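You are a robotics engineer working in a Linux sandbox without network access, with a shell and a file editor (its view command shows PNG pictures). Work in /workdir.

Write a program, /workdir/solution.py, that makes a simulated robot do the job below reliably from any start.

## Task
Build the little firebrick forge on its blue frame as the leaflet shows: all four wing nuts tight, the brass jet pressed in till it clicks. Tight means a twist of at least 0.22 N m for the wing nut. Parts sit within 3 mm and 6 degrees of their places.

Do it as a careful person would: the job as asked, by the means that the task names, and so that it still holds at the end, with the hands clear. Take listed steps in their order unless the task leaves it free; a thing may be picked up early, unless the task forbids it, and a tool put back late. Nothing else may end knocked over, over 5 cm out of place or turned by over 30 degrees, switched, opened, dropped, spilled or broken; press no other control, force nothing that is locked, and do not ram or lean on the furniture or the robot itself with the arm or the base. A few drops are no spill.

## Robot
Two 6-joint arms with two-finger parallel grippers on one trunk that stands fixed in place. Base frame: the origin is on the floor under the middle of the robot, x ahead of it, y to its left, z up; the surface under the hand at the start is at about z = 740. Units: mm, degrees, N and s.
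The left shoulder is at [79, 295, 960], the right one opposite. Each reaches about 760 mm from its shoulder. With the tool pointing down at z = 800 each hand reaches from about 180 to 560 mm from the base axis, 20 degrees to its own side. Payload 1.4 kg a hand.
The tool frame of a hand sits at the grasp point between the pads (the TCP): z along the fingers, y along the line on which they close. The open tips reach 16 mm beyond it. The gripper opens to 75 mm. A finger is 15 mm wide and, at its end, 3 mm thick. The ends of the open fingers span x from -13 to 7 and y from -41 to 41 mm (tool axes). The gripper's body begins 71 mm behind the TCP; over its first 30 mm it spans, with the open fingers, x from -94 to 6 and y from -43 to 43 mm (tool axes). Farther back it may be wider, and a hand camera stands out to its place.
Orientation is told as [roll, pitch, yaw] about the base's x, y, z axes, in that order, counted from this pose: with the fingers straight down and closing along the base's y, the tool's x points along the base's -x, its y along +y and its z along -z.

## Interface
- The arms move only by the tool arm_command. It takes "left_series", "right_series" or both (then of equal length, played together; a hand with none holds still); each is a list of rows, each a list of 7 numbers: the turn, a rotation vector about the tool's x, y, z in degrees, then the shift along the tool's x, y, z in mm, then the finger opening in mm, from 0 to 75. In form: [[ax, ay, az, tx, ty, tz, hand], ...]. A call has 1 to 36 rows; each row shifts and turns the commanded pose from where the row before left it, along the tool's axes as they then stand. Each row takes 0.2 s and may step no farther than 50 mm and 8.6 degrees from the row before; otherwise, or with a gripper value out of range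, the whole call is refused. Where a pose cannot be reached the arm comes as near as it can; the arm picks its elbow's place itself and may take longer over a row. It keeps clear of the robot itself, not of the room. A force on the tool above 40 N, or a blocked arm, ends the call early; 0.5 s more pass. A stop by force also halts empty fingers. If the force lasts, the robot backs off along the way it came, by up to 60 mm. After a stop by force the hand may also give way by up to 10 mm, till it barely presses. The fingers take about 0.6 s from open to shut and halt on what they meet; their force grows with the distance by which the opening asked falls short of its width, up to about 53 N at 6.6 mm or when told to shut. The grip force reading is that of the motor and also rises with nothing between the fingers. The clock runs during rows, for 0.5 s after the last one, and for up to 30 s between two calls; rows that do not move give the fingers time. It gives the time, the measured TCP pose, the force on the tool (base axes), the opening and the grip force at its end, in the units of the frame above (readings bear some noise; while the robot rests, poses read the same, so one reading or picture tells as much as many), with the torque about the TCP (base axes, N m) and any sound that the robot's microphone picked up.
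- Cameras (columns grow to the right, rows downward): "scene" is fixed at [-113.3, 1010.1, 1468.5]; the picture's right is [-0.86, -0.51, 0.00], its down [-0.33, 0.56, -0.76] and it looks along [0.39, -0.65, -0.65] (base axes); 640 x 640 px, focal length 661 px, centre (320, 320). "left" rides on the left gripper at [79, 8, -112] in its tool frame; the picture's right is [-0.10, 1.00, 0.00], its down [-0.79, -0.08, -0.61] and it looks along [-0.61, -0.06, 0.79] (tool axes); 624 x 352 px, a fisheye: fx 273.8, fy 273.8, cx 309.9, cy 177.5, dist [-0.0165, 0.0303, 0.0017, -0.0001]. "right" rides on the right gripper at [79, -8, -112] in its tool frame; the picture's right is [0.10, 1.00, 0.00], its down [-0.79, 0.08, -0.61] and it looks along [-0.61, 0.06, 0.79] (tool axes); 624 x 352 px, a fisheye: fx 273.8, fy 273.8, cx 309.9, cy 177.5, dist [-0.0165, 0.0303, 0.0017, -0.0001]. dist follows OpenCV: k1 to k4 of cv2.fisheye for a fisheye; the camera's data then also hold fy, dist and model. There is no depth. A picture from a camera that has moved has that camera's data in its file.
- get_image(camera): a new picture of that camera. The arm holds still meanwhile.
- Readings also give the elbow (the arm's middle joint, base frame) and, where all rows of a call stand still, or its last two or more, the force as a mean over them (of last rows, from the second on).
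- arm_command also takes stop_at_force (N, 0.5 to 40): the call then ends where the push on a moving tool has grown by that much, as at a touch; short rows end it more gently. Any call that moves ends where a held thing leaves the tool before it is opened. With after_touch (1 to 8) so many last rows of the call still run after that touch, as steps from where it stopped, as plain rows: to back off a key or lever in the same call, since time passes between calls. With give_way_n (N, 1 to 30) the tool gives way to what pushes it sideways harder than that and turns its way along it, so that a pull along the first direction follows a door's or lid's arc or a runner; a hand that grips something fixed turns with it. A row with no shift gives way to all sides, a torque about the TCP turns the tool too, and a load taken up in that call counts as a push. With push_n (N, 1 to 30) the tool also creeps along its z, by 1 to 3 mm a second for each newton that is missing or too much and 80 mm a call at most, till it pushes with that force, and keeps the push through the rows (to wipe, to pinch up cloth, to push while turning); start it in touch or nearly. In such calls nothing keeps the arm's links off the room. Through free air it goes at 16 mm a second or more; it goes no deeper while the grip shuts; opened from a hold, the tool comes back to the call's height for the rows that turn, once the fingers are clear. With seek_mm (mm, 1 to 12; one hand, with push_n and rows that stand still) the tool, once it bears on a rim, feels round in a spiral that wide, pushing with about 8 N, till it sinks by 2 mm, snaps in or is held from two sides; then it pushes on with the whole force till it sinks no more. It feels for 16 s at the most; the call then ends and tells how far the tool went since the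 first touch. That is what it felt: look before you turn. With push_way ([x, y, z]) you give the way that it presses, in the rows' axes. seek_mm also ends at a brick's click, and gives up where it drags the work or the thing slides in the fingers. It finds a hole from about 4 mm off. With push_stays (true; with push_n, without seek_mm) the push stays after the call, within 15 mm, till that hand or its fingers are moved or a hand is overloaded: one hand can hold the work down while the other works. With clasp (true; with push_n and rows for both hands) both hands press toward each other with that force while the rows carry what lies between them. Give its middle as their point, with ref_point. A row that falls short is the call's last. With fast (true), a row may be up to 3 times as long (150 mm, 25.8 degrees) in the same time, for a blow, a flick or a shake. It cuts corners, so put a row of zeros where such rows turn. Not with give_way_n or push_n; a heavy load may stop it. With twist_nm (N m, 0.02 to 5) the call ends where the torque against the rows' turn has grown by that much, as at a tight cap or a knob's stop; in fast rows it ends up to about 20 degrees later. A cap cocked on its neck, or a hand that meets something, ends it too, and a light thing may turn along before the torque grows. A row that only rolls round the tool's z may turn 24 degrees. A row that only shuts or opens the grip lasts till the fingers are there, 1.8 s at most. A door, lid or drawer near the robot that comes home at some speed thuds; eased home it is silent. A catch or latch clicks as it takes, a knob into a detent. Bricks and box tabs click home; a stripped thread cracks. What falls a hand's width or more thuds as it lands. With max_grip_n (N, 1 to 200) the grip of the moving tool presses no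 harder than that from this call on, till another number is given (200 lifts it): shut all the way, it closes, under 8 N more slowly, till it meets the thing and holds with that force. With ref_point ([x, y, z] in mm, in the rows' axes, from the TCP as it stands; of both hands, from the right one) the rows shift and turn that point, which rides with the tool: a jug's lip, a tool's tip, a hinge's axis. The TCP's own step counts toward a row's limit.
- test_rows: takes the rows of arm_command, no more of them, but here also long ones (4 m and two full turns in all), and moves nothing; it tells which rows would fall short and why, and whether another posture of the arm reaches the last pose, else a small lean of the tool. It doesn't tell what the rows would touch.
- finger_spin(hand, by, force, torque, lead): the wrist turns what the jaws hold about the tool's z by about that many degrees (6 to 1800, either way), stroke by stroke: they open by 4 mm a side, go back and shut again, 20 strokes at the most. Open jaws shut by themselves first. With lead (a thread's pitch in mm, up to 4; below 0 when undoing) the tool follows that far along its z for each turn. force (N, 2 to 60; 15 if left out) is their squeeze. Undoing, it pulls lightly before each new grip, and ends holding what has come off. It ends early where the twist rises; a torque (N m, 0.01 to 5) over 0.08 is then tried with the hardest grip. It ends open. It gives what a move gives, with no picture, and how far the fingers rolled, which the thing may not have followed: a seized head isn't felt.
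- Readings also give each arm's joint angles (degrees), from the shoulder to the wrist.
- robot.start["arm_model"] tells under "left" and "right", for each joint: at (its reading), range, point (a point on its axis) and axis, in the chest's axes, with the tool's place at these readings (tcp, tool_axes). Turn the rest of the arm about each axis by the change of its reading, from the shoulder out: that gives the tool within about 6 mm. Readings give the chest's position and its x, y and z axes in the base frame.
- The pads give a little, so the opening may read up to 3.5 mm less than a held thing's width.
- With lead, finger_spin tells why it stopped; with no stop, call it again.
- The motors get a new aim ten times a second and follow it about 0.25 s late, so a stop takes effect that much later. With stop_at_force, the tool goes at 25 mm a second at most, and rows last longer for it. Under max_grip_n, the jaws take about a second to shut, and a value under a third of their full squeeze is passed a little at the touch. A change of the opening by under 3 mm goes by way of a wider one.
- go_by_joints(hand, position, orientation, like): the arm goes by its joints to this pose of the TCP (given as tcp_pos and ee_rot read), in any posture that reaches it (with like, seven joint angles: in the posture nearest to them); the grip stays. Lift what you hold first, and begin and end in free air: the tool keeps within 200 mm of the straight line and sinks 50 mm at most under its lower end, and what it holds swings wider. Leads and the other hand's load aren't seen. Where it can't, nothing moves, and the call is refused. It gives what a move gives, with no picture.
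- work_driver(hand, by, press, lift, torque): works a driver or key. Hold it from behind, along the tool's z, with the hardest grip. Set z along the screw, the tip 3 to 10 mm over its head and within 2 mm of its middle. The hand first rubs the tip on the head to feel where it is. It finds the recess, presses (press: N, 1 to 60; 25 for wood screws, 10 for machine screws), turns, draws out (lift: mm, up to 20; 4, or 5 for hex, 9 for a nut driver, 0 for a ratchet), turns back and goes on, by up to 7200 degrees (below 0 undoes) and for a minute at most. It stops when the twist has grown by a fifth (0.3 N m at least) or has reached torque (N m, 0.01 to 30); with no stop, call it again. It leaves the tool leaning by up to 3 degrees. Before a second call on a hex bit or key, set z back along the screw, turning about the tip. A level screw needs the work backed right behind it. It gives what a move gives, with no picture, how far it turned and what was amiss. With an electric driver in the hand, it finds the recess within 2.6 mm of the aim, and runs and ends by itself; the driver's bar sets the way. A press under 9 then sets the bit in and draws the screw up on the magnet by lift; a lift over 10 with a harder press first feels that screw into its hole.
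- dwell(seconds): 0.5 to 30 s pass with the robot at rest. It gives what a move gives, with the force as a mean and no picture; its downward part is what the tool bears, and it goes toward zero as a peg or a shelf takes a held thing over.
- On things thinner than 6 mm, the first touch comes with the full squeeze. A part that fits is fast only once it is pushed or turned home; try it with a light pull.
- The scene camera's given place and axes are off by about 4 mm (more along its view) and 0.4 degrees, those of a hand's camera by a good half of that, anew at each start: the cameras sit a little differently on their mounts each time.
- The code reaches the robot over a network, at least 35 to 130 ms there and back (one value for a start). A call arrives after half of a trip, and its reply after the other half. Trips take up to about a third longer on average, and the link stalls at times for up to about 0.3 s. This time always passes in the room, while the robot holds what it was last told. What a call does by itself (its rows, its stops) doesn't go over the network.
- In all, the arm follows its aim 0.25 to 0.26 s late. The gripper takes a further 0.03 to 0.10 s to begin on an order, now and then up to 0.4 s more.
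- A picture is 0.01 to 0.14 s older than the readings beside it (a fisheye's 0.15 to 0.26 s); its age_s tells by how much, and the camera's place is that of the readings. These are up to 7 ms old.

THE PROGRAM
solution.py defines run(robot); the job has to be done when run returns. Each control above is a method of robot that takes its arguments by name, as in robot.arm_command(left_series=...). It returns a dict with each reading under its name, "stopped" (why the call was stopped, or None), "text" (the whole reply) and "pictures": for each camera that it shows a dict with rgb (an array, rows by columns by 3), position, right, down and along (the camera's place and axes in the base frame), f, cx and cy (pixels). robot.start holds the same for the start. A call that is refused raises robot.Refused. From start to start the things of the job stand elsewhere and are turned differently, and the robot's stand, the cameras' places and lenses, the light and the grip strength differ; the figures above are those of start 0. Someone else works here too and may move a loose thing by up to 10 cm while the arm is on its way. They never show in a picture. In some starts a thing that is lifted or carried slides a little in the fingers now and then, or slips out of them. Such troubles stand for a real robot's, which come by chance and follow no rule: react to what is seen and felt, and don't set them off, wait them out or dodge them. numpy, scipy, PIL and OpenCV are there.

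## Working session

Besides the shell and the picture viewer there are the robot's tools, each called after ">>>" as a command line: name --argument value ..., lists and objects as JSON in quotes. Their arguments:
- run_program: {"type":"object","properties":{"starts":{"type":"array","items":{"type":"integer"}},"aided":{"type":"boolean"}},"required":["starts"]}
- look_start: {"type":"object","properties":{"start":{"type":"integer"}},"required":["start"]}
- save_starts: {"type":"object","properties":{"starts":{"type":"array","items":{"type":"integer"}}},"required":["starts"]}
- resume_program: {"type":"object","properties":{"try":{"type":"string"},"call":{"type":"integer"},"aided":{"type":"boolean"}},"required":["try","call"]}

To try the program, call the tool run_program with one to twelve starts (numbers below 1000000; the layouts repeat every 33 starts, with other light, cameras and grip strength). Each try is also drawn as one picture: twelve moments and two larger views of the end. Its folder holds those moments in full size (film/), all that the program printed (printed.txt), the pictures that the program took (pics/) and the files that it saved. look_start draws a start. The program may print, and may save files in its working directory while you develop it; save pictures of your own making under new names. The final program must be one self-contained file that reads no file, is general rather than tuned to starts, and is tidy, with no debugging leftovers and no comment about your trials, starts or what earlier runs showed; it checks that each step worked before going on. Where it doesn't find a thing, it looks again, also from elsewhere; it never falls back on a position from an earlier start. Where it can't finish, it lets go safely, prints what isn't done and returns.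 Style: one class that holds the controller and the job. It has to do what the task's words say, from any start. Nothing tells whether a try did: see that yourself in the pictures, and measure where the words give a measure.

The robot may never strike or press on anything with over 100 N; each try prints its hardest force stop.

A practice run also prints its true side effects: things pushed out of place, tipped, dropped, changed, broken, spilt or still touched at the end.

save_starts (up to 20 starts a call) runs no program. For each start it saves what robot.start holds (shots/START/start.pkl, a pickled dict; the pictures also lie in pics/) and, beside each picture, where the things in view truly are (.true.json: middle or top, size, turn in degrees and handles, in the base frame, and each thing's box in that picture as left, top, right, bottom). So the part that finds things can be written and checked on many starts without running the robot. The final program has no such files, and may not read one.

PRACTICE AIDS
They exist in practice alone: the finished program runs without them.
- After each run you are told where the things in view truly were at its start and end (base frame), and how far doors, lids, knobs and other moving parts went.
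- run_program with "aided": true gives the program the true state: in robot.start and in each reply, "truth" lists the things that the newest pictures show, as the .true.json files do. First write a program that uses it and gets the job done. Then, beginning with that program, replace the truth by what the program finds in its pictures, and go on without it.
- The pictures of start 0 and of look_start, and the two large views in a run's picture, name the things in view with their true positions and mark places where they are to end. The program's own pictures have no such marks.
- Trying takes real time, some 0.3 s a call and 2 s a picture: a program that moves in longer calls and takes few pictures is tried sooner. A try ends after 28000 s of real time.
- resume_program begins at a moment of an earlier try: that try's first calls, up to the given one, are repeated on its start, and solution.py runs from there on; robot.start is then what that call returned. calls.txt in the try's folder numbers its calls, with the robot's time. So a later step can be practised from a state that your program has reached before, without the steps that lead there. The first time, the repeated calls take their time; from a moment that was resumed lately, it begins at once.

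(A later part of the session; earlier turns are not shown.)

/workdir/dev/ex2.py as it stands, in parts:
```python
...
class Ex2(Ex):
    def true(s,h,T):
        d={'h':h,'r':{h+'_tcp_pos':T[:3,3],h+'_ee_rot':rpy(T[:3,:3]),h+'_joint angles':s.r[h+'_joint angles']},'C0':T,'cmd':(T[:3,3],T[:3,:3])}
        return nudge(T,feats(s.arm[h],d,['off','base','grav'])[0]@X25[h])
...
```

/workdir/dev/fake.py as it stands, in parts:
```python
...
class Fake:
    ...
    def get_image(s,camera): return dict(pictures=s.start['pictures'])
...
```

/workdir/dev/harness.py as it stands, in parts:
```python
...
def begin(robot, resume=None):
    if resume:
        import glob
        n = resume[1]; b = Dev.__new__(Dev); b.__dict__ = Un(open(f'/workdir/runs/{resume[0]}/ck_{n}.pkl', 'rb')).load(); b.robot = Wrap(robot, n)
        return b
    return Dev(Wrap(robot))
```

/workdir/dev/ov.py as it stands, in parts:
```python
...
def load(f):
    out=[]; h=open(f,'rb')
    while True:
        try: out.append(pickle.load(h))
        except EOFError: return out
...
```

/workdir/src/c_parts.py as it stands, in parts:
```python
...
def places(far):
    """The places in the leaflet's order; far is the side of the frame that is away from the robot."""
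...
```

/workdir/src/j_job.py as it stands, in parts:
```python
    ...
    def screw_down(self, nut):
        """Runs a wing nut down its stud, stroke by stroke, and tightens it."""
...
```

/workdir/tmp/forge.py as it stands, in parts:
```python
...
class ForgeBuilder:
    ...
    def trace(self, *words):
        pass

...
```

```bash
cd /workdir; cat src/e_filter.py; cat dev/harness.py dev/x_full.py dev/mk.py dev/ed.py dev/lg.sh
```

```text
# ---------------------------------------------------------------- the robot and its job

# An arm's errors: joint offsets, joint give under load, shift and lean of its foot, shift and
# turn of its camera, and the joints' play at the moment.
OFFSET, GIVE, FOOT, MOUNT, PLAY = (slice(6 * k, 6 * k + 6) for k in range(5))
USUAL_ERRORS = np.r_[0, .5, 0, 0, 0, 0, 0, .04, .03, .48, .97, .9,
                     0, 0, 2, .1 * DEG, -.95 * DEG, 0, np.zeros(12)]
ERROR_SPREAD = np.r_[.45, .45, .55, 2.4, 1.3, 3, 0, .02, .04, .1, .15, .2,
                     3, 3, 3, .15 * DEG, .35 * DEG, 0, 1.6, 1.6, 2.5, [.25 * DEG] * 3,
                     .1, .05, .05, .06, .08, .08]
ERROR_CAUSES = np.diag(ERROR_SPREAD)
ERROR_CAUSES[[12, 13], [3, 4]] = ERROR_SPREAD[3:5] * (4.2, -1.5)
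TRAIL = np.array([.55, 0, 0, .05, .22, .2])     # share of a joint's lag that its link adds


def spread(across, up, tilt, yaw):
    """Covariance of a pose, from its spreads in mm and degrees."""
    return np.diag(np.square([across, across, up, tilt * DEG, tilt * DEG, yaw * DEG]))


PICTURE_NOISE = spread(.08, .08, .04, .04)
SHOVE, NUDGE, WOBBLE = spread(3, .05, .03, 3), spread(1, .02, .01, 1), spread(.6, .1, 1, 1)
SLIP = np.diag(np.square([4, .3, 4, 2 * DEG, 8 * DEG, 2 * DEG]))

# Where the left and the right hand look from: bearing, reach, tilt and roll.
SURVEY = [((0, 215, 0, 0), (0, 215, 0, 0)), ((-50, 250, 0, 0), (-4, 330, 4, -70)),
          ((-38, 410, 11, -20), (-4, 440, 15, -50)), ((-12, 440, 15, 50), (8, 440, 15, 45)),
          ((25, 410, 11, 20), (40, 410, 11, 20)), ((50, 260, 0, 0), (50, 250, 0, 0)),
          ((8, 330, 4, 80), (14, 330, 4, -85))]


class Setback(Exception):
    """A step did not work out."""


class ForgeBuilder:
    """Controls both arms, keeps track of all parts and builds the forge."""

    def __init__(self, robot):
        self.robot = robot
        self.things, self.views, self.built, self.clicked = [], [], {}, False
        self.surveyed, self.places, self.reviewed = False, [], False
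        self.last_seen = np.array([400., -200., TABLE_Z])
        self.dice, self.whim = np.random.default_rng(0), 0.
        self.table = Record(front=300., right=-450., back=850., left=550.)
        self.covariance = np.kron(np.eye(2), ERROR_CAUSES @ ERROR_CAUSES.T)
        self.arms = []
        for k, hand in enumerate(HANDS):
            points = robot.start['arm_model'][hand]['point']
            base = np.round(robot.start['chest position']) + (*points[0][:2], points[1][2])
            self.arms.append(Record(
                kind='arm', hand=hand, side=1 - 2 * k, base=base, errors=USUAL_ERRORS.copy(),
                slots=np.arange(30) + 30 * k, held=None, q=None, wood=None, burden=0.))
        for arm in self.arms:
            arm.aim = self.read_pose(robot.start, arm)
            arm.grip = min(robot.start[arm.hand + '_opening'], 75)
        self.take_readings(robot.start)

    # ------------------------------------------------------------ the filter

    @staticmethod
    def read_pose(reply, arm):
        roll, pitch, yaw = reply[arm.hand + '_ee_rot']
        return (shift(*reply[arm.hand + '_tcp_pos'])
                @ turn('z', yaw) @ turn('y', pitch) @ turn('x', roll) @ DOWN)

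    def take_readings(self, reply):
        self.reply = reply
        for arm in self.arms:
            s = arm.side
            q = np.delete(reply[arm.hand + '_joint angles'], 2) * (-s, 1, 1, 1, s, s)
            q[4] -= 90 * s
            weights = np.repeat([.03 / .12, .03 / (.06 * DEG)], 3)
            J = jacobian(arm.base, q) * weights[:, None]
            rest = step_between(forward(arm.base, q), self.read_pose(reply, arm)) * weights
            q += np.linalg.solve(J.T @ J + np.eye(6), J.T @ rest)
            if arm.q is not None:
                self.forget_play(arm, np.abs(q - arm.q))
            arm.q, arm.opening = q, reply[arm.hand + '_opening']
            arm.lag = backward(arm.base, arm.aim)[0] - q
            self.refresh(arm)

    def forget_play(self, arm, travel):
        """The farther a joint has moved, the less is known of its play."""
        kept, slots = np.exp(-travel / .3), arm.slots[PLAY]
        arm.errors[PLAY] *= kept
        self.covariance[slots] *= kept[:, None]
        self.covariance[:, slots] *= kept
        self.covariance[slots, slots] += (1 - kept ** 2) * ERROR_SPREAD[PLAY] ** 2

    @staticmethod
    def load_torques(arm, q):
        centre, weight = FINGERTIP, arm.burden
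        if arm.held:
            form = SHAPES[arm.held.kind]
            centre, weight = apply(arm.held.pose, form.centre), form.weight + arm.burden
        return joint_torques(arm.base, q, apply(forward(arm.base, q), centre), -weight * EZ)

    def strain(self, arm):
        """How far the joints trail their command because of friction or of a touch."""
        return arm.lag + self.load_torques(arm, arm.q) / STIFFNESS

    @staticmethod
    def foot(arm):
        return shift(*arm.base) @ motion(arm.errors[FOOT]) @ shift(*-arm.base)

    def refresh(self, arm):
        """Works out where the tool truly is, and how that depends on the arm's errors."""
        load, strain = self.load_torques(arm, arm.q), self.strain(arm)
        touch = (np.clip(strain, -1.5 * FRICTION, 1.5 * FRICTION) - strain) * STIFFNESS
        torques = own_weight_torques(arm.base, arm.q) + load + touch
        q = (arm.q + arm.errors[OFFSET] + arm.errors[GIVE] * torques + arm.errors[PLAY]
             - TRAIL * np.clip(strain, -FRICTION, FRICTION))
        arm.tool = self.foot(arm) @ forward(arm.base, q)
        J = jacobian(arm.base, q)
        arm.gain = np.hstack([J, J * torques, adjoint(inverse(arm.tool) @ shift(*arm.base)),
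                              np.zeros((6, 6)), J])

    def where(self, body):
        """The pose of a thing, or of an arm's tool, in the base frame."""
        if body.kind == 'arm':
            return body.tool
        return self.where(body.parent) @ body.pose if body.parent else body.pose

    def gain(self, body):
        """How a body moves, in its own axes, with each number of the filter."""
        G = np.zeros((6, len(self.covariance)))
        if body is None:
            return G
        G[:, body.slots] = body.gain if body.kind == 'arm' else np.eye(6)
        if body.kind != 'arm':
            G += adjoint(inverse(body.pose)) @ self.gain(body.parent)
        return G

    def camera(self, arm):
        mount = CAMERA[arm.hand] @ motion(arm.errors[MOUNT])
        G = adjoint(inverse(mount)) @ self.gain(arm)
        G[:, arm.slots[MOUNT]] = np.eye(6)
        return arm.tool @ mount, G

    def learn(self, G, information, pull, noise=PICTURE_NOISE):
        """Takes in a measurement of the motion G x state, given in information form."""
        shared = self.covariance @ G.T
        damping = np.linalg.inv(np.eye(6) + information @ (G @ shared + noise))
        change = shared @ damping @ pull
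        self.covariance -= shared @ damping @ information @ shared.T
        self.covariance = (self.covariance + self.covariance.T) / 2
        for arm in self.arms:
            arm.errors += change[arm.slots]
            arm.tool = arm.tool @ motion(arm.gain @ change[arm.slots])
        for thing in self.things:
            thing.pose = thing.pose @ motion(change[thing.slots])

    def add_thing(self, kind, pose, doubt):
        taken = [thing.slots[0] for thing in self.things]
        first = next(k for k in itertools.count(60, 6) if k not in taken)
        thing = Record(kind=kind, slots=first + np.arange(6), fit=None)
        self.covariance = np.pad(self.covariance, (0, max(first + 6 - len(self.covariance), 0)))
        self.things.append(thing)
        self.put(thing, pose, doubt)
        return thing

    def put(self, thing, pose, doubt, parent=None):
        """Forgets where a thing was and takes it to be at this pose on its parent."""
        thing.pose, thing.parent, thing.misses, thing.doubt = pose, parent, 0, np.zeros((6, 6))
        self.covariance[thing.slots] = self.covariance[:, thing.slots] = 0
        self.unsettle(thing, doubt)

    def unsettle(self, thing, doubt):
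        """Adds doubt about a thing: in the tool's axes if it is held, else in the base's."""
        level = shift(*SHAPES[thing.kind].centre)
        level[:3, :3] = self.where(thing)[:3, :3].T
        A = adjoint(inverse(thing.pose) @ shift(z=10) if thing.parent in self.arms else level)
        self.covariance[np.ix_(thing.slots, thing.slots)] += A @ doubt @ A.T

    def attach(self, thing, parent):
        """From now on the thing moves with the parent: an arm, another thing or None."""
        pose = inverse(self.where(parent)) @ self.where(thing) if parent else self.where(thing)
        G = self.gain(thing) - adjoint(inverse(pose)) @ self.gain(parent)
        self.covariance[thing.slots] = G @ self.covariance
        self.covariance[:, thing.slots] = self.covariance @ G.T
        thing.pose, thing.parent = pose, parent

    # ------------------------------------------------------------ seeing

    def other(self, arm):
        return self.arms[arm is self.arms[0]]

    @staticmethod
    def hand_bodies(tool, opening):
        return [(PALM, tool)] + [(FINGERS[s], tool @ shift(y=s * opening / 2)) for s in FINGERS]

    def arm_bodies(self, arm):
        """The shapes that an arm is made of, each with its pose."""
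        return (self.hand_bodies(arm.tool, arm.opening) + [(CAMERA_ARM, arm.tool)]
                + list(zip(ARM_LINKS, link_poses(arm.base, arm.q)[1:4])))

    def make_view(self, arm, picture):
        """A picture together with the robot's state and the colours as against the table's."""
        camera = self.camera(arm)[0]
        view = Record(arm=arm, rgb=np.ascontiguousarray(picture['rgb']), lens=make_lens(picture),
                      reply=self.reply, aims=[a.aim for a in self.arms])
        self.place_view(view)
        pixels = np.mgrid[:view.lens.size[0]:8, :view.lens.size[1]:8].reshape(2, -1).T
        pixels = pixels[in_picture(view.lens, pixels)]
        ways = rays(view.lens, pixels)
        spots = ways * ((TABLE_Z - camera[2, 3]) / np.minimum(ways @ camera[2, :3], -.01))[:, None]
        bare = (self.table_margin(apply(camera, spots)) > 0) & ~hidden(spots, self.blockers(view))
        logs = np.log(view.rgb + np.float32(6))
        tones = cv2.blur(logs, (3, 3))[pixels[bare, 1], pixels[bare, 0]]
        if len(tones) > 40 or arm.wood is None:
            warmth = tones[:, 0] - tones[:, 2]
            wood = np.median(tones[warmth >= np.percentile(warmth, 60)], 0)
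            for _ in range(3):
                likeness = np.exp(-.5 * norm((tones - wood) @ TONE_AXES / (.25, .04, .06)) ** 2)
                wood = np.average(tones, 0, likeness + 1e-9)
            arm.wood = wood if arm.wood is None else (arm.wood + wood) / 2
        cells = ((logs - np.float32(arm.wood)) @ TONE_AXES - TONE_LOW) / TONE_STEP
        view.tones = (np.rint(cells).clip(0, TONE_CELLS - 1)
                      @ np.float32([TONE_CELLS ** 2, TONE_CELLS, 1])).astype(np.uint16)
        return view

    def place_view(self, view):
        arm = view.arm
        view.camera = self.camera(arm)[0]
        view.robot = ([(*body, 1.) for body in self.hand_bodies(arm.tool, arm.opening)]
                      + [(*body, 5.) for body in self.arm_bodies(self.other(arm))])

    def table_margin(self, points):
        """How far the points lie inside the table's edges."""
        x, y, table = points[..., 0], points[..., 1], self.table
        return np.min([x - table.front, table.back - x, y - table.right, table.left - y], 0)

    def blockers(self, view, but=None):
        """All that can hide something in this view, in the camera's axes."""
        bodies = view.robot + [(SHAPES[t.kind], self.where(t), -.8)
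                               for t in self.things if t is not but]
        back = inverse(view.camera)
        return [(form, back @ T, grow) for form, T, grow in bodies]

    def sight_fingers(self, view):
        """Learns from the own fingers how the camera sits on the hand."""
        arm = view.arm
        for side, form in FINGERS.items():
            camera, G = self.camera(arm)
            finger_pose = shift(y=side * arm.opening / 2)
            M = inverse(camera) @ arm.tool @ finger_pose
            G = adjoint(inverse(finger_pose)) @ self.gain(arm) - adjoint(inverse(M)) @ G
            fit = fit_edges(view, form, M, G @ self.covariance @ G.T + 9 * PICTURE_NOISE, [])
            if fit and fit.met > .5:
                self.learn(G, fit.information, fit.pull, 9 * PICTURE_NOISE)

    def sight(self, view, thing, doubt=0 * SHOVE, enough=.45):
        """Fits a thing in a view and learns from it. Gives the fit, or None if out of sight."""
        self.place_view(view)
        form, M = SHAPES[thing.kind], inverse(view.camera) @ self.where(thing)
        middle, held = apply(M, form.centre), thing.parent in self.arms
        if norm(middle) > 18 * form.radius or middle[2] < -form.radius:
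            return None
        G = self.gain(thing) - adjoint(inverse(M)) @ self.camera(view.arm)[1]
        size_doubt = (7 / form.radius) ** 2 if held else .4 / form.radius
        ray = np.r_[inverse(M)[:3, 3] - form.centre, 0, 0, 0] * size_doubt
        before, noise = self.covariance.copy(), PICTURE_NOISE + np.outer(ray, ray)
        self.unsettle(thing, doubt)
        fit = fit_edges(view, form, M, G @ self.covariance @ G.T + noise, self.blockers(view, thing))
        if fit:
            fit.good &= fit.met > enough
        if fit and fit.good and (not held or fit.shown > .4):
            self.learn(G, fit.information, fit.pull, noise)
        else:
            self.covariance = before
        return fit


# ================= development harness
import pickle, time, traceback, sys
np.set_printoptions(precision=1, suppress=True, linewidth=200)
class Wrap:
    def __init__(s, robot, n=0):
        s.r, s.n, s.start, s.Refused, s.t = robot, n, robot.start, robot.Refused, 0
        s.log = open('log.txt', 'w'); s.truth = {}
    def __getattr__(s, name):
        def call(**kw):
            s.n += 1
            r = getattr(s.r, name)(**kw)
            s.t = r.get('time', s.t)
            if r.get('truth'): s.truth = r['truth']
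            extra = {k: v for k, v in r.items() if not k.startswith(('left_', 'right_', 'left joints', 'right joints', 'chest', 'time', 'text', 'truth', 'pictures', 'taken', 'stopped', 'age'))}
            if extra: print(f'[{s.n} {s.t:.0f}]', name, extra, file=s.log, flush=True)
            return r
        return call
class Pk(pickle.Pickler):
    def persistent_id(s, o):
        if o is Record: return 'R'
        for k, f in enumerate(FORMS):
            if o is f: return k
class Un(pickle.Unpickler):
    def persistent_load(s, k): return Record if k == 'R' else FORMS[k]
FORMS = [PALM, CAMERA_ARM, *FINGERS.values(), *ARM_LINKS]
KIND = {'forge frame':'frame','flat firebrick':'flat','bored firebrick':'bored','long firebrick':'long','short firebrick':'short','clamp bar':'bar','burner nozzle':'nozzle','burner pipe':'pipe','air bell':'bell','wing nut':'nut','burner rest':'rest'}
class Dev(ForgeBuilder):
    def trace(s, *w):
        print(f'[{s.robot.n} {s.robot.t:.0f}]', *['%.2f' % x if isinstance(x, float) else x for x in w], file=s.robot.log, flush=True)
    def checkpoint(s, name):
        s.trace('CHECKPOINT', name)
        d = {k: v for k, v in s.__dict__.items() if k != 'robot'}
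        if name != 'survey': d['views'] = []
        Pk(open(f'ck_{s.robot.n}.pkl', 'wb')).dump(d)
    def play(s, orders, **k):
        r = ForgeBuilder.play(s, orders, **k)
        with open('moves.pkl', 'ab') as f:
            for a in orders: pickle.dump((s.robot.n, a.hand, a.q, a.lag, s.load_torques(a, a.q), s.reply[a.hand + '_ft_force'], s.reply[a.hand + '_torque'], a.opening, a.held and a.held.kind, a.base, a.tool), f)
        return r
    def look(s, arm):
        v = ForgeBuilder.look(s, arm); v.n = s.robot.n
        return v
    def sight_all(s, view, *a, **k):
        r = ForgeBuilder.sight_all(s, view, *a, **k)
        s.place_view(view)
        with open('seen.pkl', 'ab') as f:
            pickle.dump((view.n, view.arm.hand, view.camera, view.arm.tool, view.arm.opening, [(t.kind, s.where(t)) for t in s.things], view.arm.q, view.arm.lag, view.arm.errors), f)
        return r
def begin(robot, resume=None):
    if resume:
        import glob
        n = resume[1]; b = Dev.__new__(Dev); b.__dict__ = Un(open(f'/workdir/runs/{resume[0]}/ck_{n}.pkl', 'rb')).load(); b.robot = Wrap(robot, n)
        return b
    return Dev(Wrap(robot))
def run(robot):
    b=begin(robot)
    try:
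        b.work(); b.checkpoint('end'); b.finish()
    except Exception as e:
        traceback.print_exc(file=b.robot.log); b.robot.log.flush(); print('CRASH',repr(e))
# usage: mk.py script.py  -> solution.py = src + harness + script
import sys,glob
s=''.join(open(f).read() for f in sorted(glob.glob('/workdir/src/*.py')))+open('/workdir/dev/harness.py').read()+open(sys.argv[1]).read()
compile(s,'solution.py','exec'); open('/workdir/solution.py','w').write(s)
# tiny editing helper
def rep(f, a, b, n=1):
    f = '/workdir/src/' + f if '/' not in f else f
    s = open(f).read()
    assert s.count(a) == n, (f, s.count(a), a[:70])
    open(f, 'w').write(s.replace(a, b))
def between(f, a, z, b):
    f = '/workdir/src/' + f if '/' not in f else f
    s = open(f).read()
    assert s.count(a) == 1, (f, s.count(a), a[:70])
    i = s.index(a); j = s.index(z, i + 1) if z else len(s)
    open(f, 'w').write(s[:i] + b + s[j:])
# lg.sh RUN [from-pattern] : condensed log
grep -v -e candidate -e confirm -e ' see' -e 'stops so far.: [0-9]*}' /workdir/runs/$1/log.txt | sed -n "/${2:-.}/,\$p" | sed -e 's/  */ /g; s/\[ /[/g; s/ \]/]/g; s/-0\. /0 /g; s/\. / /g; s/\.\]/]/g' | cut -c1-200
```

```bash
cd /workdir; python -c "
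import json,glob
f=sorted(glob.glob('shots/3/pics/*scene*.true.json'))[0]
d=json.load(open(f)); print(type(d)); print(json.dumps(d)[:900])"; ls runs/039_start45 | head -60; sh dev/lg.sh 039_start45 '^\[87[0-9] ' | head -40
```

```text
<class 'dict'>
{"time_s": 0.0, "things": [{"name": "forge frame", "centre": [494.0, 139.0, 822.0], "size": [190.0, 180.0, 164.0], "yaw": -95.0, "tilt": 0, "foot_top_z": [740.0, 904.0], "box": [205, 177, 324, 309]}, {"name": "flat firebrick", "centre": [275.0, 308.0, 756.0], "size": [150.0, 55.0, 32.0], "yaw": 3.0, "tilt": 0, "foot_top_z": [740.0, 772.0], "box": [320, 322, 411, 366]}, {"name": "flat firebrick", "centre": [480.0, 288.0, 756.0], "size": [150.0, 55.0, 32.0], "yaw": 1.0, "tilt": 0, "foot_top_z": [740.0, 772.0], "box": [207, 299, 297, 342]}, {"name": "flat firebrick", "centre": [282.0, 388.0, 756.0], "size": [150.0, 55.0, 32.0], "yaw": -2.0, "tilt": 0, "foot_top_z": [740.0, 772.0], "box": [305, 352, 403, 405]}, {"name": "flat firebrick", "centre": [486.0, 381.0, 756.0], "size": [150.0, 55.0, 32.0], "yaw": 4.0, "tilt": 0, "foot_top_z": [740.0, 772.0], "box": [185, 335, 282, 379]}, {"name": "f
calls.txt
ck_0.pkl
ck_103.pkl
ck_1046.pkl
ck_1048.pkl
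ck_112.pkl
ck_1126.pkl
ck_1145.pkl
ck_122.pkl
ck_1223.pkl
ck_1225.pkl
ck_1303.pkl
ck_131.pkl
ck_1322.pkl
ck_1400.pkl
ck_1402.pkl
ck_1480.pkl
ck_1503.pkl
ck_1581.pkl
ck_1583.pkl
ck_1661.pkl
ck_21.pkl
ck_336.pkl
ck_347.pkl
ck_365.pkl
ck_375.pkl
ck_386.pkl
ck_414.pkl
ck_427.pkl
ck_438.pkl
ck_446.pkl
ck_457.pkl
ck_466.pkl
ck_475.pkl
ck_504.pkl
ck_516.pkl
ck_548.pkl
ck_559.pkl
ck_567.pkl
ck_577.pkl
ck_585.pkl
ck_599.pkl
ck_609.pkl
ck_62.pkl
ck_630.pkl
ck_721.pkl
ck_78.pkl
ck_796.pkl
ck_798.pkl
ck_812.pkl
ck_822.pkl
ck_830.pkl
ck_844.pkl
ck_872.pkl
ck_880.pkl
ck_89.pkl
ck_956.pkl
ck_968.pkl
film
film.png
[870 1123] inhand [0 -0.1 0.9] [-0.6 -2.1 -0.5]
[870 1123] BRING [460.1 83.2 896.9] [43.7 49.1 51.8 49.9 3.9 0.3]
[872 1128] inhand [0.6 -0.1 -0.4] [-0.2 0 -0.1]
[872 1128] CHECKPOINT held nut
[874 1131] inhand [0 0 0] [0 0 0]
[874 1131] peck 2.90 [0 0] -> [0.9 -0.9 1.8] [0.1 -0.2 -0] [-0.1 0.7 -0.2 0.4 0 -0.3] ray [-0.7 0.5 -0.5]
[876 1133] inhand [0 0 0] [0 0 0]
[876 1133] peck -2 [0 0] -> [0.9 -0.7 1.8] [0.1 0 -0] [0 1.8 1.1 -0.3 0.1 -0.1] ray [-0.7 0.5 -0.5]
[879 1137] released 28.90
[880 1137] PUT nut [1.2 -0.6 2] [0.5 -0.9 0] 0.83
[880 1137] CHECKPOINT screw
[880 1137] TURN left 27.43 21 tilt 22 [-29.9 42.1 63 72 19.3 72.2] [-23.4 44.6 58.9 77.1 -23.5 -82.6]
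[888 1158] stroke 0 20 14.10 [0.2 1.3 0.3 0.2 0.1 -0.7] 0.13 [0.8 -0.5 1.7]
[893 1170] stroke 1 20 14.80 [0.2 1.4 0.2 0.3 0.3 -0.4] 0.08 [0.3 -0.2 1.8]
[898 1184] stroke 2 20 14.80 [0.2 1.8 -0.5 0.9 0.5 -0.9] 0.17 [-0.3 -0.3 1.5]
[903 1197] stroke 3 20 14.80 [0.1 1.8 -0.3 0.5 -0.2 -0.6] 0.11 [2.5 -0.3 -0.3]
[908 1211] stroke 4 20 15.20 [0.2 1.5 0.2 0.2 -0.4 -0.5] 0.09 [2.3 -0.4 0.7]
[913 1224] stroke 5 20 14.80 [0.2 1.7 -0.2 0.5 -0.4 -0.8] 0.15 [2 -0.3 0.4]
[918 1238] stroke 6 20 14.80 [0.2 1.6 -0.1 0.4 -0.4 -0.4] 0.08 [2.5 -0.3 0.8]
[923 1251] stroke 7 20 14.80 [0.2 1.9 -0.6 0.9 0.1 -0.6] 0.11 [0.4 -0.1 1.4]
[928 1265] stroke 8 20 14.80 [0.2 1.6 -0.1 0.4 0.2 -0.5] 0.09 [0.6 -0.6 1.4]
[933 1278] stroke 9 20 14.80 [0.2 1.7 -0.2 0.7 0.2 -0.7] 0.13 [-0.1 -0.3 1.6]
[938 1292] stroke 10 20 14.40 [0.1 1.5 0 0.3 -0.2 -0.3] 0.06 [2.8 -0.2 0.8]
[943 1305] stroke 11 20 14.40 [0.3 1.3 0.4 0.2 0 -0.6] 0.11 [0.4 -0.5 2.6]
[947 1312] stop stopped in row 1 (left hand): the held thing left the tool; the commanded pose is now the measured one
[949 1315] stop stopped in row 10 (left hand): the torque grew by the amount asked; the commanded pose is now the measured one
[950 1316] stroke 12 6 21.10 [0 0 0 0 0 -0.3] 0.06 [5.9 -4 -1.9]
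[951 1317] tighten 7 21.10 [0.6 -0.2 0.2 -0.9 -0.6 -4.2] 0.78 0.69
[954 1319] nut [-82.3 54.5 152.3] 0.72
[956 1323] DONE nut [-0.3 -0.5 -5.2]
[956 1323] CHECKPOINT part 14, nut
[956 1323] FETCH nut 12.97 [6, 7]
[956 1323] PICK nut right [455.9 -239.9 758.4] tilt 6 [0 0 2.6] [4.9 54.5 78.7 50.6 3.2 -32.6]
[960 1330] settle 1 [1.1 0.4 -1.9] 0.04
[963 1332] settle 1 [0.9 0.3 0.8] 0.11
[964 1333] grip 13.30
[966 1335] inhand [1 -0.1 -1] [-0.8 -2 -0.4]
[966 1335] BRING [345.7 -78.5 897] [47.7 21.2 95.1 62.1 -3.6 77]
[968 1341] inhand [0 0 -0] [0 0 0]
[968 1341] CHECKPOINT held nut
```

```bash
cd /workdir; cat > dev/x_a.py <<'EOF'
def run(robot):
    b=begin(robot,('039_start45',880))
    last={}
    def show(tag=''):
        T=b.robot.truth
        things=T['things'] if isinstance(T,dict) and 'things' in T else T
        if isinstance(things,dict): things=[t for v in things.values() for t in (v['things'] if isinstance(v,dict) else v)]
        for i,t in enumerate(things):
            key=(i,t['name']); v=(t.get('centre') or t.get('top'),t.get('yaw'),t.get('tilt'),t.get('foot_top_z'))
            if last.get(key)!=v: b.trace('   TRUE',t['name'],v)
            last[key]=v
    r=b.robot.get_image(camera='scene'); print(str(r.get('truth'))[:300]); show()
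    old=b.grip
    cnt=[0]
    def grip(arm,o,**k):
        old(arm,o,**k)
        b.robot.get_image(camera='scene'); show()
        cnt[0]+=1
        if cnt[0]>16: raise SystemError('enough')
    b.grip=grip
    try:
        place=b.places[12]
        nut=next(p for p in b.built if b.built[p] is place)
        b.screw_down(nut)
    except Exception as e:
        traceback.print_exc(file=b.robot.log); b.robot.log.flush(); print('CRASH',repr(e))
EOF
python dev/mk.py dev/x_a.py
```

```text
(no output)
```

>>> resume_program --try "039_start45" --call 880 --aided true

```text
start 45: the program ran to its end; ended at 1255 s after 65 calls; force stops 0; side effects: bf nut is still touched; picture: runs/040_start45/film.png
truly, at the start (base frame, mm): forge frame middle [447.0, 22.0, 822.0], turned -98.0 degrees; flat firebrick middle [514.0, 363.0, 756.0], turned 177.0 degrees; flat firebrick middle [448.0, 183.0, 756.0], turned 3.0 degrees; flat firebrick middle [316.0, 230.0, 756.0], turned -99.0 degrees; flat firebrick middle [503.0, 282.0, 756.0], turned 0.0 degrees; flat firebrick middle [338.0, 441.0, 756.0], turned 85.0 degrees; bored firebrick middle [498.0, 477.0, 756.0], turned -21.0 degrees; long firebrick middle [441.0, -129.0, 768.0], turned -94.0 degrees; clamp bar middle [230.0, 59.0, 745.0], turned -98.0 degrees; long firebrick middle [652.0, -152.0, 768.0], turned -21.0 degrees; clamp bar middle [296.0, -20.0, 745.0], turned -93.0 degrees; short firebrick middle [323.0, -358.0, 768.0], turned -95.0 degrees; burner nozzle middle [318.0, -203.0, 763.0], turned 98.0 degrees; burner pipe middle [390.0, -275.0, 796.0], turned -88.0 degrees; air bell middle [432.0, -385.0, 765.0], turned -41.0 degrees; wing nut middle [264.0, -329.0, 749.0],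 turned 2.0 degrees
truly, at the end (base frame, mm): forge frame middle [403.0, 7.0, 822.0], turned -91.0 degrees; flat firebrick middle [401.0, 8.0, 776.0], turned 88.0 degrees; flat firebrick middle [346.0, 9.0, 776.0], turned -92.0 degrees; flat firebrick middle [345.0, 11.0, 865.0], turned -94.0 degrees; flat firebrick middle [457.0, 8.0, 776.0], turned -91.0 degrees; flat firebrick middle [459.0, 6.0, 866.0], turned -91.0 degrees; bored firebrick middle [404.0, 5.0, 865.0], turned -91.0 degrees; long firebrick middle [402.0, -49.0, 821.0], turned -91.0 degrees; clamp bar middle [459.0, 7.0, 887.0], turned -91.0 degrees; long firebrick middle [450.0, 59.0, 821.0], turned -92.0 degrees; clamp bar middle [349.0, 10.0, 886.0], turned -91.0 degrees; short firebrick middle [481.0, 4.0, 820.0], turned 89.0 degrees; burner nozzle middle [318.0, -203.0, 763.0], turned 98.0 degrees; burner pipe middle [390.0, -275.0, 796.0], turned -88.0 degrees; air bell middle [432.0, -385.0, 765.0], turned -41.0 degrees; wing nut middle [460.0, 88.0, 902.0], turned 68.0 degrees
[{'name': 'forge frame', 'centre': [403.0, 7.0, 822.0], 'size': [190.0, 180.0, 164.0], 'yaw': -91.0, 'tilt': 0, 'foot_top_z': [740.0, 904.0]}, {'name': 'flat firebrick', 'centre': [402.0, 8.0, 776.0], 'size': [150.0, 55.0, 32.0], 'yaw': 87.0, 'tilt': 0, 'foot_top_z': [760.0, 792.0]}, {'name': 'flat 
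CRASH SystemError('enough')
```

```bash
cd /workdir; sh dev/lg.sh 040_start45 | cut -c1-170 | head -120
```

```text
[881 0] TRUE forge frame ([403.0, 7.0, 822.0], -91.0, 0, [740.0, 904.0])
[881 0] TRUE flat firebrick ([402.0, 8.0, 776.0], 87.0, 0, [760.0, 792.0])
[881 0] TRUE flat firebrick ([346.0, 9.0, 776.0], -93.0, 0, [760.0, 792.0])
[881 0] TRUE flat firebrick ([347.0, 9.0, 865.0], -92.0, 0, [849.0, 882.0])
[881 0] TRUE flat firebrick ([459.0, 8.0, 776.0], -91.0, 0, [760.0, 792.0])
[881 0] TRUE flat firebrick ([459.0, 6.0, 865.0], -90.0, 0, [849.0, 881.0])
[881 0] TRUE bored firebrick ([403.0, 8.0, 865.0], -91.0, 0, [849.0, 881.0])
[881 0] TRUE long firebrick ([402.0, -50.0, 821.0], -91.0, 0, [792.0, 850.0])
[881 0] TRUE clamp bar ([459.0, 7.0, 887.0], -91.0, 1, [880.0, 893.0])
[881 0] TRUE long firebrick ([404.0, 63.0, 820.0], -91.0, 0, [792.0, 849.0])
[881 0] TRUE clamp bar ([349.0, 8.0, 886.0], -91.0, 0, [881.0, 892.0])
[881 0] TRUE short firebrick ([466.0, 6.0, 820.0], 89.0, 0, [792.0, 848.0])
[881 0] TRUE burner nozzle ([318.0, -203.0, 763.0], 98.0, 0, [740.0, 786.0])
[881 0] TRUE burner pipe ([390.0, -275.0, 796.0], -88.0, 0, [754.0, 839.0])
[881 0] TRUE air bell ([432.0, -385.0, 765.0], -41.0, 0, [740.0, 790.0])
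[881 0] TRUE wing nut ([460.0, 88.0, 907.0], 49.0, 0, [898.0, 916.0])
[881 0] TURN left 27.43 21 tilt 22 [-29.9 42.1 63 72 19.3 72.2] [-23.4 44.6 58.9 77.1 -23.5 -82.6]
[889 1151] TRUE flat firebrick ([348.0, 8.0, 865.0], -91.0, 0, [849.0, 882.0])
[889 1151] TRUE flat firebrick ([459.0, 6.0, 865.0], -90.0, 0, [849.0, 882.0])
[889 1151] TRUE bored firebrick ([404.0, 6.0, 865.0], -90.0, 0, [849.0, 881.0])
[889 1151] TRUE long firebrick ([405.0, 62.0, 821.0], -91.0, 0, [792.0, 849.0])
[889 1151] TRUE burner nozzle ([318.0, -203.0, 763.0], 98.0, 0, [740.0, 786.0])
[889 1151] TRUE burner pipe ([390.0, -275.0, 796.0], -88.0, 0, [754.0, 839.0])
[889 1151] TRUE air bell ([432.0, -385.0, 765.0], -41.0, 0, [740.0, 790.0])
[889 1151] TRUE wing nut ([460.0, 88.0, 907.0], 49.0, 0, [898.0, 916.0])
[889 1151] TRUE wing nut ([456.0, -75.0, 899.0], 56.0, 1, [890.0, 908.0])
[890 1157] stroke 0 20 14.10 [0.2 1.6 0 0.3 -0.2 -0.7] 0.13 [1.8 -0.5 0.4]
[892 1158] TRUE flat firebrick ([401.0, 8.0, 776.0], 87.0, 0, [760.0, 792.0])
[892 1158] TRUE flat firebrick ([347.0, 7.0, 865.0], -92.0, 0, [849.0, 882.0])
[892 1158] TRUE flat firebrick ([459.0, 6.0, 865.0], -90.0, 1, [849.0, 882.0])
[892 1158] TRUE bored firebrick ([404.0, 5.0, 865.0], -90.0, 0, [849.0, 881.0])
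[892 1158] TRUE long firebrick ([409.0, 61.0, 821.0], -92.0, 0, [792.0, 849.0])
[892 1158] TRUE wing nut ([460.0, 88.0, 906.0], -103.0, 0, [898.0, 915.0])
[896 1164] TRUE flat firebrick ([347.0, 6.0, 865.0], -92.0, 0, [849.0, 882.0])
[896 1164] TRUE flat firebrick ([458.0, 8.0, 776.0], -91.0, 0, [760.0, 792.0])
[896 1164] TRUE flat firebrick ([459.0, 6.0, 865.0], -90.0, 0, [849.0, 882.0])
[896 1164] TRUE bored firebrick ([404.0, 4.0, 865.0], -90.0, 0, [849.0, 881.0])
[896 1164] TRUE long firebrick ([411.0, 61.0, 821.0], -92.0, 0, [792.0, 849.0])
[896 1164] TRUE wing nut ([460.0, 88.0, 906.0], -113.0, 0, [898.0, 915.0])
[897 1171] stroke 1 20 14.80 [0.2 1.6 0.1 0.3 0.1 -0.7] 0.13 [-0.1 -0.5 0.6]
[899 1172] TRUE flat firebrick ([459.0, 6.0, 865.0], -90.0, 1, [849.0, 882.0])
[899 1172] TRUE long firebrick ([402.0, -50.0, 821.0], -90.0, 0, [792.0, 850.0])
[899 1172] TRUE wing nut ([460.0, 88.0, 906.0], 98.0, 0, [897.0, 915.0])
[903 1178] TRUE flat firebrick ([459.0, 6.0, 865.0], -90.0, 1, [848.0, 882.0])
[903 1178] TRUE bored firebrick ([404.0, 3.0, 865.0], -90.0, 0, [849.0, 881.0])
[903 1178] TRUE long firebrick ([402.0, -50.0, 821.0], -90.0, 1, [792.0, 850.0])
[903 1178] TRUE long firebrick ([413.0, 61.0, 821.0], -92.0, 0, [792.0, 849.0])
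[903 1178] TRUE wing nut ([460.0, 88.0, 906.0], 67.0, 0, [897.0, 914.0])
[904 1184] stroke 2 20 14.80 [0.2 1.7 0 0.4 0 -0.8] 0.15 [0.9 -0.4 0.2]
[906 1185] TRUE flat firebrick ([459.0, 6.0, 865.0], -90.0, 0, [849.0, 882.0])
[906 1185] TRUE long firebrick ([402.0, -50.0, 821.0], -90.0, 0, [792.0, 850.0])
[906 1185] TRUE wing nut ([460.0, 88.0, 905.0], -82.0, 0, [897.0, 914.0])
[910 1191] TRUE flat firebrick ([459.0, 6.0, 865.0], -90.0, 1, [848.0, 882.0])
[910 1191] TRUE long firebrick ([402.0, -50.0, 821.0], -91.0, 0, [792.0, 849.0])
[910 1191] TRUE clamp bar ([459.0, 7.0, 886.0], -91.0, 1, [880.0, 893.0])
[910 1191] TRUE long firebrick ([416.0, 60.0, 821.0], -92.0, 0, [792.0, 849.0])
[910 1191] TRUE clamp bar ([349.0, 8.0, 886.0], -91.0, 0, [881.0, 891.0])
[910 1191] TRUE wing nut ([460.0, 88.0, 905.0], -114.0, 0, [897.0, 914.0])
[910 1191] TRUE wing nut ([456.0, -75.0, 899.0], 56.0, 0, [890.0, 908.0])
[911 1197] stroke 3 20 14.80 [0.2 1.6 -0.1 0.4 -0.2 -0.5] 0.09 [2.1 -0.4 1]
[913 1198] TRUE flat firebrick ([459.0, 6.0, 865.0], -90.0, 0, [849.0, 882.0])
[913 1198] TRUE bored firebrick ([404.0, 2.0, 865.0], -90.0, 0, [849.0, 881.0])
[913 1198] TRUE long firebrick ([402.0, -50.0, 821.0], -91.0, 0, [792.0, 850.0])
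[913 1198] TRUE clamp bar ([459.0, 7.0, 887.0], -91.0, 1, [880.0, 893.0])
[913 1198] TRUE long firebrick ([422.0, 60.0, 821.0], -92.0, 0, [792.0, 849.0])
[913 1198] TRUE clamp bar ([349.0, 8.0, 886.0], -91.0, 0, [881.0, 892.0])
[913 1198] TRUE wing nut ([460.0, 88.0, 905.0], 97.0, 0, [896.0, 913.0])
[913 1198] TRUE wing nut ([456.0, -75.0, 899.0], 57.0, 1, [890.0, 908.0])
[917 1204] TRUE flat firebrick ([459.0, 6.0, 865.0], -90.0, 1, [849.0, 882.0])
[917 1204] TRUE long firebrick ([402.0, -50.0, 821.0], -91.0, 1, [792.0, 850.0])
[917 1204] TRUE long firebrick ([423.0, 60.0, 821.0], -92.0, 0, [792.0, 849.0])
[917 1204] TRUE wing nut ([460.0, 88.0, 905.0], 67.0, 0, [896.0, 913.0])
[917 1204] TRUE wing nut ([456.0, -75.0, 899.0], 56.0, 1, [890.0, 908.0])
[918 1210] stroke 4 20 14.80 [0.2 1.7 -0.1 0.5 0 -0.7] 0.13 [0.7 -0.4 0.5]
[920 1211] TRUE flat firebrick ([347.0, 7.0, 865.0], -92.0, 0, [849.0, 882.0])
[920 1211] TRUE flat firebrick ([459.0, 6.0, 865.0], -90.0, 0, [849.0, 882.0])
[920 1211] TRUE long firebrick ([402.0, -50.0, 821.0], -91.0, 0, [792.0, 850.0])
[920 1211] TRUE long firebrick ([426.0, 60.0, 821.0], -92.0, 0, [792.0, 849.0])
[920 1211] TRUE short firebrick ([478.0, 4.0, 820.0], 88.0, 0, [792.0, 848.0])
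[920 1211] TRUE wing nut ([460.0, 88.0, 904.0], -81.0, 0, [895.0, 913.0])
[924 1217] TRUE flat firebrick ([459.0, 6.0, 865.0], -90.0, 1, [848.0, 882.0])
[924 1217] TRUE long firebrick ([428.0, 60.0, 821.0], -92.0, 0, [792.0, 849.0])
[924 1217] TRUE short firebrick ([479.0, 4.0, 820.0], 88.0, 0, [792.0, 848.0])
[924 1217] TRUE wing nut ([460.0, 88.0, 904.0], -114.0, 0, [895.0, 913.0])
[925 1222] stroke 5 20 14.80 [0.2 1.6 0 0.3 0.1 -0.5] 0.10 [0.9 -0.5 1.2]
[927 1224] TRUE flat firebrick ([401.0, 8.0, 776.0], 88.0, 0, [760.0, 792.0])
[927 1224] TRUE flat firebrick ([346.0, 8.0, 865.0], -93.0, 0, [849.0, 882.0])
[927 1224] TRUE flat firebrick ([459.0, 6.0, 865.0], -90.0, 0, [849.0, 882.0])
[927 1224] TRUE long firebrick ([434.0, 60.0, 821.0], -92.0, 0, [792.0, 849.0])
[927 1224] TRUE clamp bar ([349.0, 9.0, 886.0], -91.0, 0, [881.0, 892.0])
[927 1224] TRUE short firebrick ([480.0, 4.0, 820.0], 88.0, 0, [792.0, 848.0])
[927 1224] TRUE wing nut ([460.0, 88.0, 903.0], 98.0, 0, [895.0, 912.0])
[931 1229] TRUE flat firebrick ([459.0, 6.0, 866.0], -90.0, 1, [849.0, 883.0])
[931 1229] TRUE long firebrick ([436.0, 60.0, 821.0], -92.0, 0, [792.0, 849.0])
[931 1229] TRUE wing nut ([460.0, 88.0, 903.0], 67.0, 0, [895.0, 912.0])
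[932 1235] stroke 6 20 14.80 [0.2 1.5 0.2 0.2 -0.1 -0.7] 0.13 [1.2 -0.3 0.7]
[934 1236] TRUE flat firebrick ([346.0, 9.0, 776.0], -92.0, 0, [760.0, 792.0])
[934 1236] TRUE flat firebrick ([346.0, 9.0, 865.0], -93.0, 0, [849.0, 882.0])
[934 1236] TRUE flat firebrick ([459.0, 6.0, 865.0], -90.0, 0, [849.0, 882.0])
[934 1236] TRUE bored firebrick ([404.0, 3.0, 865.0], -90.0, 0, [849.0, 881.0])
[934 1236] TRUE long firebrick ([439.0, 60.0, 821.0], -92.0, 0, [792.0, 849.0])
[934 1236] TRUE clamp bar ([349.0, 10.0, 886.0], -91.0, 0, [881.0, 892.0])
[934 1236] TRUE wing nut ([460.0, 88.0, 903.0], -81.0, 0, [894.0, 911.0])
[938 1242] TRUE flat firebrick ([459.0, 6.0, 865.0], -90.0, 1, [848.0, 882.0])
[938 1242] TRUE long firebrick ([402.0, -49.0, 821.0], -91.0, 0, [792.0, 849.0])
[938 1242] TRUE long firebrick ([442.0, 59.0, 820.0], -92.0, 0, [792.0, 849.0])
[938 1242] TRUE clamp bar ([349.0, 10.0, 886.0], -91.0, 0, [881.0, 891.0])
[938 1242] TRUE wing nut ([460.0, 88.0, 903.0], -114.0, 0, [894.0, 911.0])
[939 1248] stroke 7 20 14.80 [0.2 1.6 0 0.3 -0.3 -0.6] 0.11 [2.1 -0.4 0.5]
[941 1249] TRUE flat firebrick ([345.0, 10.0, 865.0], -94.0, 0, [849.0, 882.0])
[941 1249] TRUE flat firebrick ([459.0, 6.0, 865.0], -91.0, 0, [849.0, 882.0])
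[941 1249] TRUE bored firebrick ([404.0, 4.0, 865.0], -91.0, 0, [849.0, 881.0])
[941 1249] TRUE long firebrick ([402.0, -49.0, 821.0], -91.0, 0, [792.0, 850.0])
[941 1249] TRUE long firebrick ([449.0, 59.0, 821.0], -92.0, 0, [792.0, 849.0])
[941 1249] TRUE clamp bar ([349.0, 10.0, 886.0], -91.0, 0, [881.0, 892.0])
[941 1249] TRUE short firebrick ([481.0, 4.0, 820.0], 89.0, 0, [792.0, 848.0])
[941 1249] TRUE wing nut ([460.0, 88.0, 902.0], 97.0, 0, [894.0, 911.0])
[945 1255] TRUE flat firebrick ([345.0, 11.0, 865.0], -94.0, 0, [849.0, 882.0])
[945 1255] TRUE flat firebrick ([457.0, 8.0, 776.0], -91.0, 0, [760.0, 792.0])
[945 1255] TRUE flat firebrick ([459.0, 6.0, 866.0], -91.0, 1, [849.0, 883.0])
```

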